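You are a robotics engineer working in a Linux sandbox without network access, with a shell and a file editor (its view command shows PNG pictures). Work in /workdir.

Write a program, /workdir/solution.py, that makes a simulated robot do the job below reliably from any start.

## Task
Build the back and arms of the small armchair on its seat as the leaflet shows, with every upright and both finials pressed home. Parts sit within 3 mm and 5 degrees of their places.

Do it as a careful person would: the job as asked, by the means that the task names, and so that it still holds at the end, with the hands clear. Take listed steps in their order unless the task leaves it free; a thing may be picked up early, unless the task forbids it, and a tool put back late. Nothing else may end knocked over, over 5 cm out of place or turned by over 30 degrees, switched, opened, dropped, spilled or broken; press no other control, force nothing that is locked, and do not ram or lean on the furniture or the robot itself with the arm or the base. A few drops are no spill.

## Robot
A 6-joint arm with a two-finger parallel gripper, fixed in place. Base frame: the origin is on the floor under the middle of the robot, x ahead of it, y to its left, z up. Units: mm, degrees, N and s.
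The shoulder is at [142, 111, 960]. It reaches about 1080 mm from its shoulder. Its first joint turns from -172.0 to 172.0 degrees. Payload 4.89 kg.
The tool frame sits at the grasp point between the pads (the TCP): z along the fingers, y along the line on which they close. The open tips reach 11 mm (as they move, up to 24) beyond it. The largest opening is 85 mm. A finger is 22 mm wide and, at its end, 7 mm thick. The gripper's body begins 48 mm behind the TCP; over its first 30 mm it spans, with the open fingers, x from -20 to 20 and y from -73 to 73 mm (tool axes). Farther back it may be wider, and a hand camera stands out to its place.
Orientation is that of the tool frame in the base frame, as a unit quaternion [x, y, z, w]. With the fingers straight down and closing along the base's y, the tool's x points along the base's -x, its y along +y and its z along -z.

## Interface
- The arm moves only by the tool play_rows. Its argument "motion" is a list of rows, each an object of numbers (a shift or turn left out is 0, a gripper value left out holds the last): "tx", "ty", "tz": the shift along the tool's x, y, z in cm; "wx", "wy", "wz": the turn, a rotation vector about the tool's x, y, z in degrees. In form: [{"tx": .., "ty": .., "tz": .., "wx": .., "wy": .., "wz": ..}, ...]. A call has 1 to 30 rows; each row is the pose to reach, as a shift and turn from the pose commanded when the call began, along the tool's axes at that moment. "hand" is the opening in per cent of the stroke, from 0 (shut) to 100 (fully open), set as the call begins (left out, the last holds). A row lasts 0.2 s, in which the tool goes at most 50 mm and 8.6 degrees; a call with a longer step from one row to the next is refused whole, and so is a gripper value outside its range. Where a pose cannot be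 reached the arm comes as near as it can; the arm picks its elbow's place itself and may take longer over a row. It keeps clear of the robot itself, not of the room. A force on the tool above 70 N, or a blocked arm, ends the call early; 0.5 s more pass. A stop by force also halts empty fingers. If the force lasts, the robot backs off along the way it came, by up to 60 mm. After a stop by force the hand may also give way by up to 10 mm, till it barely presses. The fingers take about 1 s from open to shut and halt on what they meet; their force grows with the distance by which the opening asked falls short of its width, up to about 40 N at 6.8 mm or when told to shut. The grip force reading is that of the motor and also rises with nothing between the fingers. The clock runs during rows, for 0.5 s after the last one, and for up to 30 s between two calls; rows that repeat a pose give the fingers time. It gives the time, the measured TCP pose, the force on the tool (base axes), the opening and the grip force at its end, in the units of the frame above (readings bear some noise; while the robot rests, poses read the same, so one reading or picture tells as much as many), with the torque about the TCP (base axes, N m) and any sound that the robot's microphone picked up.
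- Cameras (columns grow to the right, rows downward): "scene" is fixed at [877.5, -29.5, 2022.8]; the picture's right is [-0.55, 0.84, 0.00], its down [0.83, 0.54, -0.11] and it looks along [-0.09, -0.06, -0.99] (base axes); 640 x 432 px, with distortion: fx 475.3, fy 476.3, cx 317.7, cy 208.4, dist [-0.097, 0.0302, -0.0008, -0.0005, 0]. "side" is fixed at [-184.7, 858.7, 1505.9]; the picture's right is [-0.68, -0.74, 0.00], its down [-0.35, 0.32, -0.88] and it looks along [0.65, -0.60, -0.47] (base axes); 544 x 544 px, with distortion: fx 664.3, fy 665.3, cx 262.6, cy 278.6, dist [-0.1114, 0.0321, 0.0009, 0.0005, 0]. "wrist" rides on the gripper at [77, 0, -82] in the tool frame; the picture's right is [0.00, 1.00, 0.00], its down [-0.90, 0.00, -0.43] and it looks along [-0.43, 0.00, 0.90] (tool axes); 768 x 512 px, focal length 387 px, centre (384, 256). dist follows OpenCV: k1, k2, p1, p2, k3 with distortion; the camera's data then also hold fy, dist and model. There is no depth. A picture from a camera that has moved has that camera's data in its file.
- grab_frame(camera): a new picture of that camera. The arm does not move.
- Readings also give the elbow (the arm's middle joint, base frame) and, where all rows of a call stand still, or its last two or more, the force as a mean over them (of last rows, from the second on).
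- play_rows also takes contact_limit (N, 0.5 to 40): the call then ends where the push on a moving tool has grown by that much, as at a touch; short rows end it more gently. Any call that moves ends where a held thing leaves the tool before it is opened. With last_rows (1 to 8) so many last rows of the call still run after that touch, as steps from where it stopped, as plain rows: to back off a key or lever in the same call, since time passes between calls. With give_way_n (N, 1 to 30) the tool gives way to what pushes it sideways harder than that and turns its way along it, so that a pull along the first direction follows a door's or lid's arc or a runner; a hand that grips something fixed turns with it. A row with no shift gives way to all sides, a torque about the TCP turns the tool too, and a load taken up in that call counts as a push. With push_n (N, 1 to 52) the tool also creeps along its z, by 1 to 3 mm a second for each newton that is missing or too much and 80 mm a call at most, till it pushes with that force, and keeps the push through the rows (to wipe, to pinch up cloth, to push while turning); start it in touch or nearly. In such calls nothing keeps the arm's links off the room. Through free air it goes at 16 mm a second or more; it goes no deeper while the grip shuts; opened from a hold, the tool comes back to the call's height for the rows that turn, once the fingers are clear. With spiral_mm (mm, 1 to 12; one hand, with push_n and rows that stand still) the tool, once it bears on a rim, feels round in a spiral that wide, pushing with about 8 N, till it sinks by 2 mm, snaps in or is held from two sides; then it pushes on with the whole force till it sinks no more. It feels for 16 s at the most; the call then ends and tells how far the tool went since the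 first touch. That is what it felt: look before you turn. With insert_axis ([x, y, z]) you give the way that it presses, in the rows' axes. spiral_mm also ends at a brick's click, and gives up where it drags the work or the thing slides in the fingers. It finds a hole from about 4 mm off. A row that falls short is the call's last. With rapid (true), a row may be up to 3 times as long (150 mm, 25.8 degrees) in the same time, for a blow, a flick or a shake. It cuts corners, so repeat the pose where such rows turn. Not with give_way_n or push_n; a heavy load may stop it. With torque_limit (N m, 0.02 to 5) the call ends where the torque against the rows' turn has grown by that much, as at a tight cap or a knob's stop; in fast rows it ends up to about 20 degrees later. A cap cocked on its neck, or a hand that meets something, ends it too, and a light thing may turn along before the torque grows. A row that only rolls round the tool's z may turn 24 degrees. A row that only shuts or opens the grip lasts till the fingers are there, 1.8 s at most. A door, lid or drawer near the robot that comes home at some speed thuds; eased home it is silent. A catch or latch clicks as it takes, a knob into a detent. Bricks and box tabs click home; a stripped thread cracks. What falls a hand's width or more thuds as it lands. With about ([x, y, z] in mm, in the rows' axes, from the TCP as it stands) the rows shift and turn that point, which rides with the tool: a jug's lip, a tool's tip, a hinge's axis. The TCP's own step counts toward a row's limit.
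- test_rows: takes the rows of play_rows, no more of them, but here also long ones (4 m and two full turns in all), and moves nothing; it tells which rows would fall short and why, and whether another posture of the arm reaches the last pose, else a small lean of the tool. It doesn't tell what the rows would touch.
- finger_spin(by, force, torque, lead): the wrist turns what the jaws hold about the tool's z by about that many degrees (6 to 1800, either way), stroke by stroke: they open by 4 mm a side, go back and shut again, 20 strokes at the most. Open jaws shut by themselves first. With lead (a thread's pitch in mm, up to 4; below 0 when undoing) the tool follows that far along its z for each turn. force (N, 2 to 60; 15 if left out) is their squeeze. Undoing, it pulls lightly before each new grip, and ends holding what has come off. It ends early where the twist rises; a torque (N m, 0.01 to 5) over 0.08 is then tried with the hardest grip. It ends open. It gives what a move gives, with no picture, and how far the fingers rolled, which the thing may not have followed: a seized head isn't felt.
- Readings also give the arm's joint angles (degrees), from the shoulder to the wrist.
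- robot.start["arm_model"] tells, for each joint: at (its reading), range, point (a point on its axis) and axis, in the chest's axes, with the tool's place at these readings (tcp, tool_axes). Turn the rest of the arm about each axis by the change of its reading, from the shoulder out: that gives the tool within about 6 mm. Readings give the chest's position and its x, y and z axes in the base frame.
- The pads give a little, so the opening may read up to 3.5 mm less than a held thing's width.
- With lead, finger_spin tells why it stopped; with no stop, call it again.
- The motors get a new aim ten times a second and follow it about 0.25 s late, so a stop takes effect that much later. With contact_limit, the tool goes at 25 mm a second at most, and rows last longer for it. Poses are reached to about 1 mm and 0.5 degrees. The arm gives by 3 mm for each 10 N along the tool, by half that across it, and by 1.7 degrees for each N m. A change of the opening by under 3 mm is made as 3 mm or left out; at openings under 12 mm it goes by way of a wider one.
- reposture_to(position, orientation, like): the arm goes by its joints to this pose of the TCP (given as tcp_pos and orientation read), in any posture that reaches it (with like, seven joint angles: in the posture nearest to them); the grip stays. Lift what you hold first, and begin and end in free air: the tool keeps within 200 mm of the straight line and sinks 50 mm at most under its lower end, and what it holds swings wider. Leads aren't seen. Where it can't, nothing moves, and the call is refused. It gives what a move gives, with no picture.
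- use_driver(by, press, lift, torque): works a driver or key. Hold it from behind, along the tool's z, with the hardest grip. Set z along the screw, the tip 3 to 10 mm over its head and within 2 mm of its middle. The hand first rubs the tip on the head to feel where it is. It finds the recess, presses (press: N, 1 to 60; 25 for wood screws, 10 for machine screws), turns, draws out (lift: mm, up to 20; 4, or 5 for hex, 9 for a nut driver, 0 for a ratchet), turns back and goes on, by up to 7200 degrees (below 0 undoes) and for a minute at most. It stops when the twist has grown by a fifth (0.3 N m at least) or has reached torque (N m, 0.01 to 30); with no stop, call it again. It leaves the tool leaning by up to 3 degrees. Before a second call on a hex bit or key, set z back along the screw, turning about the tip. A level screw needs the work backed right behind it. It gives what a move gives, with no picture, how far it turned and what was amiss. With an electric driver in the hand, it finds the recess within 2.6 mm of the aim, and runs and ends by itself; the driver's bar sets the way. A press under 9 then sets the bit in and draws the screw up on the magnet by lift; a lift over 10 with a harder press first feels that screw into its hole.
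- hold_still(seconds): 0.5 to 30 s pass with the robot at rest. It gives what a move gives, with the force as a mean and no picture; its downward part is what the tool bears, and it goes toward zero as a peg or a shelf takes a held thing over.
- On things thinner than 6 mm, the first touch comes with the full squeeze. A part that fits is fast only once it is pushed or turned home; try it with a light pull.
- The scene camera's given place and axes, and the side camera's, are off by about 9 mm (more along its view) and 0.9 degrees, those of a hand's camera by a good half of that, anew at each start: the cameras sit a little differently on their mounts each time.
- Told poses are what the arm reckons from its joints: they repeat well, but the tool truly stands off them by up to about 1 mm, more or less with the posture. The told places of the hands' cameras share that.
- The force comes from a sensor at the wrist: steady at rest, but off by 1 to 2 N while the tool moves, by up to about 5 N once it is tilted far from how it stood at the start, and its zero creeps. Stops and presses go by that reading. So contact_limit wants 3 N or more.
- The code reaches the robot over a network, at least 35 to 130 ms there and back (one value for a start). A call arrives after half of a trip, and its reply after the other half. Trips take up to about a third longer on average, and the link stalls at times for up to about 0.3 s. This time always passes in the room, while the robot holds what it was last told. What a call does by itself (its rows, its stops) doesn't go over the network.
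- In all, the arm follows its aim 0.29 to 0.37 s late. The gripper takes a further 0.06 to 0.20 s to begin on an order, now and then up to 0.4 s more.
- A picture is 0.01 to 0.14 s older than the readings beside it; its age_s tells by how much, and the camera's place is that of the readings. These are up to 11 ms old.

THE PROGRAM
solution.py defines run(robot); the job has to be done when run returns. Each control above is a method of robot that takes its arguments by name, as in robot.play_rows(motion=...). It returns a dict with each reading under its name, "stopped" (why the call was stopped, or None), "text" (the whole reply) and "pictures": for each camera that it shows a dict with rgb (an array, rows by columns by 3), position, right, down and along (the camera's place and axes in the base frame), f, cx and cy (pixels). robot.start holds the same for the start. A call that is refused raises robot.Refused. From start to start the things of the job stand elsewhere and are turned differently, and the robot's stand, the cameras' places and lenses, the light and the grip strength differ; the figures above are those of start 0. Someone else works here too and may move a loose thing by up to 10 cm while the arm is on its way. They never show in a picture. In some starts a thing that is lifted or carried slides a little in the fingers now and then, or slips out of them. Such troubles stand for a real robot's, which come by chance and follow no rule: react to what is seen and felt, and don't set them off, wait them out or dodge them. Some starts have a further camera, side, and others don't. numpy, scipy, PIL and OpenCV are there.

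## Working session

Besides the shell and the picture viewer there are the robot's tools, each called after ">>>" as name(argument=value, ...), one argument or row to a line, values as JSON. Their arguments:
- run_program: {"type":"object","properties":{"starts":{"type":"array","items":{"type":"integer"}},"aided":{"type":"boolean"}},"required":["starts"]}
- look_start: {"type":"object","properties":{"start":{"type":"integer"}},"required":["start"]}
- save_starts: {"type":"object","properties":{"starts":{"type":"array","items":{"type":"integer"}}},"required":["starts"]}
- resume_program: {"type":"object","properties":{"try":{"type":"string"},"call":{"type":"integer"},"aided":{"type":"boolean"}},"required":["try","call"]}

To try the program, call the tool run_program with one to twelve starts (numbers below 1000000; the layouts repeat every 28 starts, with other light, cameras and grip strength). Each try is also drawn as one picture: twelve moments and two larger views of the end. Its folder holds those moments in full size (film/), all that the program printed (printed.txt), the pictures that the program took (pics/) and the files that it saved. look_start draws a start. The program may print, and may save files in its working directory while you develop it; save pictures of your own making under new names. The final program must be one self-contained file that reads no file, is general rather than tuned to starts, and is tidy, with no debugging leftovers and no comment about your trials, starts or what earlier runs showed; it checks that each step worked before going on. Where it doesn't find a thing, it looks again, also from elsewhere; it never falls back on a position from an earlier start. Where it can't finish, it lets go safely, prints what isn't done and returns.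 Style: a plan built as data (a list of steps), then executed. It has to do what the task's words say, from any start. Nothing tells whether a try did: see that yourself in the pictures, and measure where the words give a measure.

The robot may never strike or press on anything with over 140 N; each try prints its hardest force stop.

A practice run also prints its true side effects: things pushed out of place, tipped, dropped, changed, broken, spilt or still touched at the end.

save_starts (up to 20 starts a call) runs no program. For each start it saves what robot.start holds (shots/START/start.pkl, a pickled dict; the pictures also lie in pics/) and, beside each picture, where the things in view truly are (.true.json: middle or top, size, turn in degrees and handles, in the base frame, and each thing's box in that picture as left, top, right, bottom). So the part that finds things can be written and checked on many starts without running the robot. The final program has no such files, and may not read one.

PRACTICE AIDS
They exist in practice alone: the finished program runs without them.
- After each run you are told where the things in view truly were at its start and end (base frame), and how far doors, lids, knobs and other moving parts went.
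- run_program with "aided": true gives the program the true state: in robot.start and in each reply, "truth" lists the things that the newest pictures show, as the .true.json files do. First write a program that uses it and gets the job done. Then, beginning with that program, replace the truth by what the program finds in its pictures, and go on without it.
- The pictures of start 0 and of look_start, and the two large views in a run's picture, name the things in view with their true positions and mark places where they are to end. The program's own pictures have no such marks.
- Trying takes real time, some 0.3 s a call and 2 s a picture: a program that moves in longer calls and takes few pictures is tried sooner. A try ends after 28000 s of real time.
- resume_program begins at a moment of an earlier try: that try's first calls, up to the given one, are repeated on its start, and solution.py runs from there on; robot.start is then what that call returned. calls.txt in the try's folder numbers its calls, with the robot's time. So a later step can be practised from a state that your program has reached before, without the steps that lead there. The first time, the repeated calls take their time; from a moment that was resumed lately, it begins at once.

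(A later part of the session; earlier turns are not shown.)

>>> run_program(
  starts=[185,186,187,188,189,190,191,192,193],
  aided=false,
)

```text
start 185: the program ran to its end; ended at 1894 s after 1051 calls; force stops 0; side effects: none; picture: runs/074_start185/film.png
truly, at the start (base frame, mm): chair arm middle [709.0, -456.0, 749.0], turned -90.0 degrees; chair arm middle [790.0, -599.0, 749.0], turned -84.0 degrees; curved crest rail middle [848.0, 401.0, 761.0], turned 47.0 degrees; back post middle [902.0, 196.0, 883.0], turned -88.0 degrees; back post middle [905.0, 141.0, 883.0], turned -88.0 degrees; long spindle middle [846.0, 194.0, 863.0], turned -88.0 degrees; long spindle middle [849.0, 138.0, 863.0], turned -88.0 degrees; long spindle middle [791.0, 192.0, 863.0], turned -88.0 degrees; long spindle middle [793.0, 136.0, 863.0], turned -88.0 degrees; long spindle middle [736.0, 162.0, 863.0], turned -88.0 degrees; arm stump middle [853.0, -326.0, 814.0], turned -88.0 degrees; arm stump middle [855.0, -382.0, 814.0], turned -88.0 degrees; short spindle middle [797.0, -328.0, 814.0], turned -88.0 degrees; short spindle middle [799.0, -384.0, 814.0], turned -88.0 degrees; ball finial middle [741.0, -330.0, 791.0], turned -88.0 degrees; ball finial middle [743.0, -386.0, 791.0], turned -88.0 degrees
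truly, at the end (base frame, mm): chair arm middle [759.0, -220.0, 876.0], turned -90.0 degrees; chair arm middle [759.0, 20.0, 876.0], turned -90.0 degrees; curved crest rail middle [855.0, -100.0, 983.0], turned -90.0 degrees; back post middle [847.0, 20.0, 882.0], turned -130.0 degrees; back post middle [848.0, -220.0, 882.0], turned -113.0 degrees; long spindle middle [863.0, -24.0, 861.0], turned -173.0 degrees; long spindle middle [863.0, -176.0, 861.0], turned -54.0 degrees; long spindle middle [871.0, -62.0, 861.0], turned -163.0 degrees; long spindle middle [871.0, -138.0, 861.0], turned -45.0 degrees; long spindle middle [874.0, -100.0, 861.0], turned -110.0 degrees; arm stump middle [682.0, -220.0, 812.0], turned -87.0 degrees; arm stump middle [682.0, 20.0, 812.0], turned -105.0 degrees; short spindle middle [765.0, -220.0, 812.0], turned -83.0 degrees; short spindle middle [765.0, 20.0, 812.0], turned -44.0 degrees; ball finial middle [848.0, -220.0, 1020.0], turned -91.0 degrees; ball finial middle [848.0, 20.0, 1020.0], turned -52.0 degrees

start 186: the program ran to its end; ended at 1611 s after 883 calls; force stops 0; side effects: none; picture: runs/074_start186/film.png
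truly, at the start (base frame, mm): chair arm middle [785.0, -386.0, 749.0], turned -90.0 degrees; chair arm middle [746.0, -522.0, 749.0], turned 98.0 degrees; curved crest rail middle [693.0, 464.0, 761.0], turned 157.0 degrees; back post middle [773.0, 286.0, 883.0], turned -86.0 degrees; back post middle [777.0, 231.0, 883.0], turned -86.0 degrees; long spindle middle [717.0, 282.0, 863.0], turned -86.0 degrees; long spindle middle [721.0, 227.0, 863.0], turned -86.0 degrees; long spindle middle [661.0, 278.0, 863.0], turned -86.0 degrees; long spindle middle [665.0, 223.0, 863.0], turned -86.0 degrees; long spindle middle [607.0, 246.0, 863.0], turned -86.0 degrees; arm stump middle [733.0, -229.0, 814.0], turned -89.0 degrees; arm stump middle [734.0, -285.0, 814.0], turned -89.0 degrees; short spindle middle [677.0, -229.0, 814.0], turned -89.0 degrees; short spindle middle [678.0, -285.0, 814.0], turned -89.0 degrees; ball finial middle [621.0, -230.0, 791.0], turned -89.0 degrees; ball finial middle [622.0, -286.0, 791.0], turned -89.0 degrees
truly, at the end (base frame, mm): chair arm middle [709.0, -120.0, 876.0], turned -90.0 degrees; chair arm middle [708.0, 120.0, 876.0], turned -90.0 degrees; curved crest rail middle [805.0, 0.0, 983.0], turned -90.0 degrees; back post middle [797.0, 120.0, 882.0], turned -138.0 degrees; back post middle [798.0, -120.0, 882.0], turned -114.0 degrees; long spindle middle [813.0, 76.0, 861.0], turned -106.0 degrees; long spindle middle [813.0, -76.0, 861.0], turned -106.0 degrees; long spindle middle [821.0, 38.0, 861.0], turned -117.0 degrees; long spindle middle [821.0, -38.0, 861.0], turned -99.0 degrees; long spindle middle [824.0, 0.0, 861.0], turned -109.0 degrees; arm stump middle [632.0, -120.0, 812.0], turned -83.0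 degrees; arm stump middle [631.0, 120.0, 812.0], turned -34.0 degrees; short spindle middle [715.0, -120.0, 812.0], turned -80.0 degrees; short spindle middle [714.0, 120.0, 812.0], turned -55.0 degrees; ball finial middle [798.0, -120.0, 1020.0], turned -86.0 degrees; ball finial middle [797.0, 120.0, 1020.0], turned -53.0 degrees

start 187: the program ran to its end; ended at 1582 s after 919 calls; force stops 0; side effects: none; picture: runs/074_start187/film.png
truly, at the start (base frame, mm): chair arm middle [816.0, -372.0, 749.0], turned -92.0 degrees; chair arm middle [930.0, -463.0, 749.0], turned -91.0 degrees; curved crest rail middle [808.0, 427.0, 761.0], turned -170.0 degrees; back post middle [884.0, 295.0, 883.0], turned -88.0 degrees; back post middle [886.0, 239.0, 883.0], turned -88.0 degrees; long spindle middle [828.0, 294.0, 863.0], turned -88.0 degrees; long spindle middle [830.0, 238.0, 863.0], turned -88.0 degrees; long spindle middle [772.0, 292.0, 863.0], turned -88.0 degrees; long spindle middle [774.0, 236.0, 863.0], turned -88.0 degrees; long spindle middle [717.0, 263.0, 863.0], turned -88.0 degrees; arm stump middle [800.0, -245.0, 814.0], turned -96.0 degrees; arm stump middle [795.0, -301.0, 814.0], turned -96.0 degrees; short spindle middle [745.0, -239.0, 814.0], turned -96.0 degrees; short spindle middle [739.0, -295.0, 814.0], turned -96.0 degrees; ball finial middle [689.0, -233.0, 791.0], turned -96.0 degrees; ball finial middle [683.0, -289.0, 791.0], turned -96.0 degrees
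truly, at the end (base frame, mm): chair arm middle [759.0, -120.0, 877.0], turned -90.0 degrees; chair arm middle [759.0, 120.0, 876.0], turned -90.0 degrees; curved crest rail middle [855.0, 0.0, 983.0], turned -90.0 degrees; back post middle [848.0, 120.0, 882.0], turned -134.0 degrees; back post middle [848.0, -120.0, 882.0], turned -113.0 degrees; long spindle middle [864.0, 76.0, 861.0], turned -158.0 degrees; long spindle middle [864.0, -76.0, 861.0], turned -106.0 degrees; long spindle middle [872.0, 38.0, 861.0], turned -116.0 degrees; long spindle middle [871.0, -38.0, 861.0], turned -49.0 degrees; long spindle middle [874.0, 0.0, 861.0], turned -110.0 degrees; arm stump middle [682.0, -120.0, 812.0], turned -88.0 degrees; arm stump middle [682.0, 120.0, 812.0], turned -93.0 degrees; short spindle middle [765.0, -120.0, 813.0], turned -86.0 degrees; short spindle middle [765.0, 120.0, 812.0], turned -63.0 degrees; ball finial middle [848.0, -120.0, 1020.0], turned -102.0 degrees; ball finial middle [848.0, 120.0, 1020.0], turned -58.0 degrees

start 188: the program ran to its end; ended at 962 s after 567 calls; force stops 0; side effects: none; picture: runs/074_start188/film.png
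truly, at the start (base frame, mm): chair arm middle [711.0, -374.0, 749.0], turned -91.0 degrees; chair arm middle [651.0, -531.0, 749.0], turned -14.0 degrees; curved crest rail middle [659.0, 469.0, 761.0], turned 27.0 degrees; back post middle [748.0, 279.0, 883.0], turned -87.0 degrees; back post middle [751.0, 223.0, 883.0], turned -87.0 degrees; long spindle middle [692.0, 276.0, 863.0], turned -87.0 degrees; long spindle middle [695.0, 220.0, 863.0], turned -87.0 degrees; long spindle middle [637.0, 274.0, 863.0], turned -87.0 degrees; long spindle middle [639.0, 218.0, 863.0], turned -87.0 degrees; long spindle middle [582.0, 243.0, 863.0], turned -87.0 degrees; arm stump middle [771.0, -216.0, 814.0], turned -78.0 degrees; arm stump middle [782.0, -271.0, 814.0], turned -78.0 degrees; short spindle middle [716.0, -227.0, 814.0], turned -78.0 degrees; short spindle middle [728.0, -282.0, 814.0], turned -78.0 degrees; ball finial middle [661.0, -239.0, 791.0], turned -78.0 degrees; ball finial middle [673.0, -294.0, 791.0], turned -78.0 degrees
truly, at the end (base frame, mm): chair arm middle [711.0, -374.0, 749.0], turned -91.0 degrees; chair arm middle [651.0, -531.0, 749.0], turned -14.0 degrees; curved crest rail middle [659.0, 469.0, 761.0], turned 27.0 degrees; back post middle [748.0, 119.0, 882.0], turned -139.0 degrees; back post middle [747.0, -121.0, 882.0], turned -115.0 degrees; long spindle middle [763.0, 75.0, 861.0], turned -159.0 degrees; long spindle middle [763.0, -77.0, 861.0], turned -47.0 degrees; long spindle middle [771.0, 37.0, 861.0], turned -116.0 degrees; long spindle middle [771.0, -39.0, 861.0], turned -50.0 degrees; long spindle middle [774.0, -1.0, 861.0], turned -111.0 degrees; arm stump middle [580.0, -120.0, 812.0], turned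 -100.0 degrees; arm stump middle [782.0, -271.0, 814.0], turned -78.0 degrees; short spindle middle [664.0, -121.0, 812.0], turned -70.0 degrees; short spindle middle [665.0, 119.0, 812.0], turned -43.0 degrees; ball finial middle [661.0, -239.0, 791.0], turned -78.0 degrees; ball finial middle [673.0, -294.0, 791.0], turned -78.0 degrees
Stopped, as there is no free way for the hand. Not done: press in arm stump, put on chair arm, put on chair arm, put on crest rail, press on finial, press on finial.
The arm isn't drawn back, as there is no free way for the hand.

start 189: the program ran to its end; ended at 1930 s after 1046 calls; force stops 0; side effects: none; picture: runs/074_start189/film.png
truly, at the start (base frame, mm): chair arm middle [777.0, -458.0, 749.0], turned -90.0 degrees; chair arm middle [884.0, -642.0, 749.0], turned 89.0 degrees; curved crest rail middle [888.0, 337.0, 761.0], turned -149.0 degrees; back post middle [951.0, 191.0, 883.0], turned -91.0 degrees; back post middle [950.0, 135.0, 883.0], turned -91.0 degrees; long spindle middle [895.0, 192.0, 863.0], turned -91.0 degrees; long spindle middle [894.0, 136.0, 863.0], turned -91.0 degrees; long spindle middle [839.0, 193.0, 863.0], turned -91.0 degrees; long spindle middle [838.0, 137.0, 863.0], turned -91.0 degrees; long spindle middle [783.0, 166.0, 863.0], turned -91.0 degrees; arm stump middle [873.0, -318.0, 814.0], turned -84.0 degrees; arm stump middle [879.0, -374.0, 814.0], turned -84.0 degrees; short spindle middle [818.0, -324.0, 814.0], turned -84.0 degrees; short spindle middle [823.0, -380.0, 814.0], turned -84.0 degrees; ball finial middle [762.0, -330.0, 791.0], turned -84.0 degrees; ball finial middle [768.0, -386.0, 791.0], turned -84.0 degrees
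truly, at the end (base frame, mm): chair arm middle [808.0, -220.0, 876.0], turned -90.0 degrees; chair arm middle [808.0, 20.0, 876.0], turned -90.0 degrees; curved crest rail middle [904.0, -100.0, 983.0], turned -90.0 degrees; back post middle [897.0, 20.0, 882.0], turned -138.0 degrees; back post middle [897.0, -220.0, 882.0], turned -111.0 degrees; long spindle middle [913.0, -24.0, 861.0], turned -161.0 degrees; long spindle middle [912.0, -176.0, 861.0], turned -104.0 degrees; long spindle middle [921.0, -62.0, 861.0], turned -160.0 degrees; long spindle middle [920.0, -138.0, 861.0], turned -91.0 degrees; long spindle middle [923.0, -100.0, 861.0], turned -111.0 degrees; arm stump middle [731.0, -220.0, 813.0], turned -95.0 degrees; arm stump middle [732.0, 20.0, 812.0], turned -103.0 degrees; short spindle middle [814.0, -220.0, 812.0], turned -78.0 degrees; short spindle middle [815.0, 20.0, 812.0], turned -56.0 degrees; ball finial middle [897.0, -220.0, 1020.0], turned -92.0 degrees; ball finial middle [898.0, 20.0, 1020.0], turned -63.0 degrees

start 190: the program ran to its end; ended at 2005 s after 1046 calls; force stops 0; side effects: none; picture: runs/074_start190/film.png
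truly, at the start (base frame, mm): chair arm middle [873.0, -450.0, 749.0], turned -94.0 degrees; chair arm middle [825.0, -574.0, 749.0], turned 111.0 degrees; curved crest rail middle [923.0, 296.0, 761.0], turned -167.0 degrees; back post middle [867.0, 187.0, 883.0], turned -89.0 degrees; back post middle [867.0, 131.0, 883.0], turned -89.0 degrees; long spindle middle [811.0, 187.0, 863.0], turned -89.0 degrees; long spindle middle [811.0, 131.0, 863.0], turned -89.0 degrees; long spindle middle [755.0, 186.0, 863.0], turned -89.0 degrees; long spindle middle [755.0, 130.0, 863.0], turned -89.0 degrees; long spindle middle [699.0, 157.0, 863.0], turned -89.0 degrees; arm stump middle [918.0, -310.0, 814.0], turned -84.0 degrees; arm stump middle [923.0, -366.0, 814.0], turned -84.0 degrees; short spindle middle [862.0, -316.0, 814.0], turned -84.0 degrees; short spindle middle [867.0, -371.0, 814.0], turned -84.0 degrees; ball finial middle [806.0, -321.0, 791.0], turned -84.0 degrees; ball finial middle [812.0, -377.0, 791.0], turned -84.0 degrees
truly, at the end (base frame, mm): chair arm middle [808.0, 20.0, 876.0], turned -90.0 degrees; chair arm middle [809.0, -220.0, 876.0], turned -90.0 degrees; curved crest rail middle [905.0, -100.0, 983.0], turned -90.0 degrees; back post middle [898.0, 20.0, 882.0], turned -132.0 degrees; back post middle [898.0, -220.0, 882.0], turned -113.0 degrees; long spindle middle [913.0, -24.0, 861.0], turned -105.0 degrees; long spindle middle [914.0, -176.0, 861.0], turned -52.0 degrees; long spindle middle [921.0, -62.0, 861.0], turned -108.0 degrees; long spindle middle [921.0, -138.0, 861.0], turned -45.0 degrees; long spindle middle [924.0, -100.0, 861.0], turned -111.0 degrees; arm stump middle [732.0, -220.0, 812.0],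 turned -93.0 degrees; arm stump middle [732.0, 20.0, 812.0], turned -100.0 degrees; short spindle middle [815.0, -220.0, 812.0], turned -79.0 degrees; short spindle middle [815.0, 20.0, 812.0], turned -58.0 degrees; ball finial middle [898.0, -220.0, 1020.0], turned -100.0 degrees; ball finial middle [898.0, 20.0, 1020.0], turned -56.0 degrees

start 191: the program ran to its end; ended at 1601 s after 781 calls; force stops 0; side effects: none; picture: runs/074_start191/film.png
truly, at the start (base frame, mm): chair arm middle [771.0, -449.0, 749.0], turned -86.0 degrees; chair arm middle [691.0, -575.0, 749.0], turned 111.0 degrees; curved crest rail middle [809.0, 389.0, 761.0], turned -14.0 degrees; back post middle [728.0, 232.0, 883.0], turned -91.0 degrees; back post middle [727.0, 176.0, 883.0], turned -91.0 degrees; long spindle middle [672.0, 234.0, 863.0], turned -91.0 degrees; long spindle middle [671.0, 178.0, 863.0], turned -91.0 degrees; long spindle middle [616.0, 235.0, 863.0], turned -91.0 degrees; long spindle middle [615.0, 179.0, 863.0], turned -91.0 degrees; long spindle middle [559.0, 208.0, 863.0], turned -91.0 degrees; arm stump middle [785.0, -277.0, 814.0], turned -89.0 degrees; arm stump middle [786.0, -333.0, 814.0], turned -89.0 degrees; short spindle middle [729.0, -278.0, 814.0], turned -89.0 degrees; short spindle middle [730.0, -334.0, 814.0], turned -89.0 degrees; ball finial middle [673.0, -280.0, 791.0], turned -89.0 degrees; ball finial middle [674.0, -335.0, 791.0], turned -89.0 degrees
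truly, at the end (base frame, mm): chair arm middle [712.0, -379.0, 758.0], turned -2.0 degrees; chair arm middle [691.0, -575.0, 749.0], turned 111.0 degrees; curved crest rail middle [809.0, 389.0, 761.0], turned -14.0 degrees; back post middle [749.0, 69.0, 882.0], turned -144.0 degrees; back post middle [749.0, -170.0, 882.0], turned -115.0 degrees; long spindle middle [764.0, 26.0, 861.0], turned -109.0 degrees; long spindle middle [764.0, -126.0, 861.0], turned -46.0 degrees; long spindle middle [772.0, -12.0, 861.0], turned -120.0 degrees; long spindle middle [772.0, -88.0, 861.0], turned -50.0 degrees; long spindle middle [775.0, -50.0, 861.0], turned -104.0 degrees; arm stump middle [583.0, -170.0, 812.0], turned -96.0 degrees; arm stump middle [582.0, 70.0, 812.0], turned -116.0 degrees; short spindle middle [666.0, -170.0, 812.0], turned -82.0 degrees; short spindle middle [666.0, 70.0, 813.0], turned -56.0 degrees; ball finial middle [673.0, -279.0, 791.0], turned -89.0 degrees; ball finial middle [674.0, -335.0, 791.0], turned -89.0 degrees
Stopped, as the chair arm isn't to be seen. Not done: put on chair arm, put on chair arm, put on crest rail, press on finial, press on finial.

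start 192: the program ran to its end; ended at 2540 s after 1314 calls; force stops 0; side effects: armchair finial2 on the floor; picture: runs/074_start192/film.png
truly, at the start (base frame, mm): chair arm middle [607.0, -531.0, 749.0], turned -77.0 degrees; chair arm middle [687.0, -671.0, 749.0], turned 107.0 degrees; curved crest rail middle [773.0, 283.0, 761.0], turned 167.0 degrees; back post middle [805.0, 119.0, 883.0], turned -93.0 degrees; back post middle [803.0, 63.0, 883.0], turned -93.0 degrees; long spindle middle [749.0, 121.0, 863.0], turned -93.0 degrees; long spindle middle [747.0, 66.0, 863.0], turned -93.0 degrees; long spindle middle [694.0, 124.0, 863.0], turned -93.0 degrees; long spindle middle [691.0, 68.0, 863.0], turned -93.0 degrees; long spindle middle [636.0, 99.0, 863.0], turned -93.0 degrees; arm stump middle [803.0, -360.0, 814.0], turned -83.0 degrees; arm stump middle [810.0, -415.0, 814.0], turned -83.0 degrees; short spindle middle [747.0, -367.0, 814.0], turned -83.0 degrees; short spindle middle [754.0, -422.0, 814.0], turned -83.0 degrees; ball finial middle [692.0, -374.0, 791.0], turned -83.0 degrees; ball finial middle [699.0, -429.0, 791.0], turned -83.0 degrees
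truly, at the end (base frame, mm): chair arm middle [658.0, -270.0, 876.0], turned -90.0 degrees; chair arm middle [659.0, -29.0, 876.0], turned -90.0 degrees; curved crest rail middle [755.0, -150.0, 983.0], turned -90.0 degrees; back post middle [748.0, -30.0, 882.0], turned -132.0 degrees; back post middle [747.0, -270.0, 882.0], turned -110.0 degrees; long spindle middle [763.0, -73.0, 861.0], turned -156.0 degrees; long spindle middle [763.0, -226.0, 861.0], turned -55.0 degrees; long spindle middle [771.0, -112.0, 861.0], turned -113.0 degrees; long spindle middle [771.0, -187.0, 861.0], turned -45.0 degrees; long spindle middle [774.0, -150.0, 861.0], turned -115.0 degrees; arm stump middle [581.0, -270.0, 812.0], turned -109.0 degrees; arm stump middle [582.0, -30.0, 813.0], turned -132.0 degrees; short spindle middle [664.0, -270.0, 812.0], turned -89.0 degrees; short spindle middle [665.0, -30.0, 812.0], turned -53.0 degrees; ball finial middle [748.0, -270.0, 1020.0], turned -97.0 degrees; ball finial middle [351.0, 765.0, 14.0], turned 16.0 degrees
Stopped, as the ball finial isn't to be seen. Not done: press on finial.

start 193: the program ran to its end; ended at 1609 s after 927 calls; force stops 0; side effects: none; picture: runs/074_start193/film.png
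truly, at the start (base frame, mm): chair arm middle [790.0, -316.0, 749.0], turned -86.0 degrees; chair arm middle [765.0, -472.0, 749.0], turned -20.0 degrees; curved crest rail middle [719.0, 470.0, 761.0], turned -11.0 degrees; back post middle [810.0, 345.0, 883.0], turned -89.0 degrees; back post middle [810.0, 289.0, 883.0], turned -89.0 degrees; long spindle middle [754.0, 345.0, 863.0], turned -89.0 degrees; long spindle middle [754.0, 289.0, 863.0], turned -89.0 degrees; long spindle middle [698.0, 344.0, 863.0], turned -89.0 degrees; long spindle middle [699.0, 288.0, 863.0], turned -89.0 degrees; long spindle middle [642.0, 315.0, 863.0], turned -89.0 degrees; arm stump middle [784.0, -177.0, 814.0], turned -89.0 degrees; arm stump middle [785.0, -233.0, 814.0], turned -89.0 degrees; short spindle middle [728.0, -178.0, 814.0], turned -89.0 degrees; short spindle middle [729.0, -234.0, 814.0], turned -89.0 degrees; ball finial middle [672.0, -179.0, 791.0], turned -89.0 degrees; ball finial middle [673.0, -235.0, 791.0], turned -89.0 degrees
truly, at the end (base frame, mm): chair arm middle [709.0, -70.0, 876.0], turned -90.0 degrees; chair arm middle [709.0, 170.0, 876.0], turned -90.0 degrees; curved crest rail middle [805.0, 50.0, 983.0], turned -90.0 degrees; back post middle [798.0, 170.0, 882.0], turned -149.0 degrees; back post middle [798.0, -70.0, 882.0], turned -114.0 degrees; long spindle middle [814.0, 126.0, 861.0], turned -165.0 degrees; long spindle middle [814.0, -26.0, 861.0], turned -62.0 degrees; long spindle middle [822.0, 88.0, 861.0], turned -124.0 degrees; long spindle middle [822.0, 12.0, 861.0], turned -55.0 degrees; long spindle middle [824.0, 50.0, 861.0], turned -115.0 degrees; arm stump middle [632.0, -70.0, 812.0], turned -82.0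 degrees; arm stump middle [632.0, 170.0, 813.0], turned -89.0 degrees; short spindle middle [715.0, -70.0, 813.0], turned -81.0 degrees; short spindle middle [715.0, 170.0, 812.0], turned -56.0 degrees; ball finial middle [798.0, -70.0, 1020.0], turned -85.0 degrees; ball finial middle [798.0, 170.0, 1020.0], turned -58.0 degrees
```

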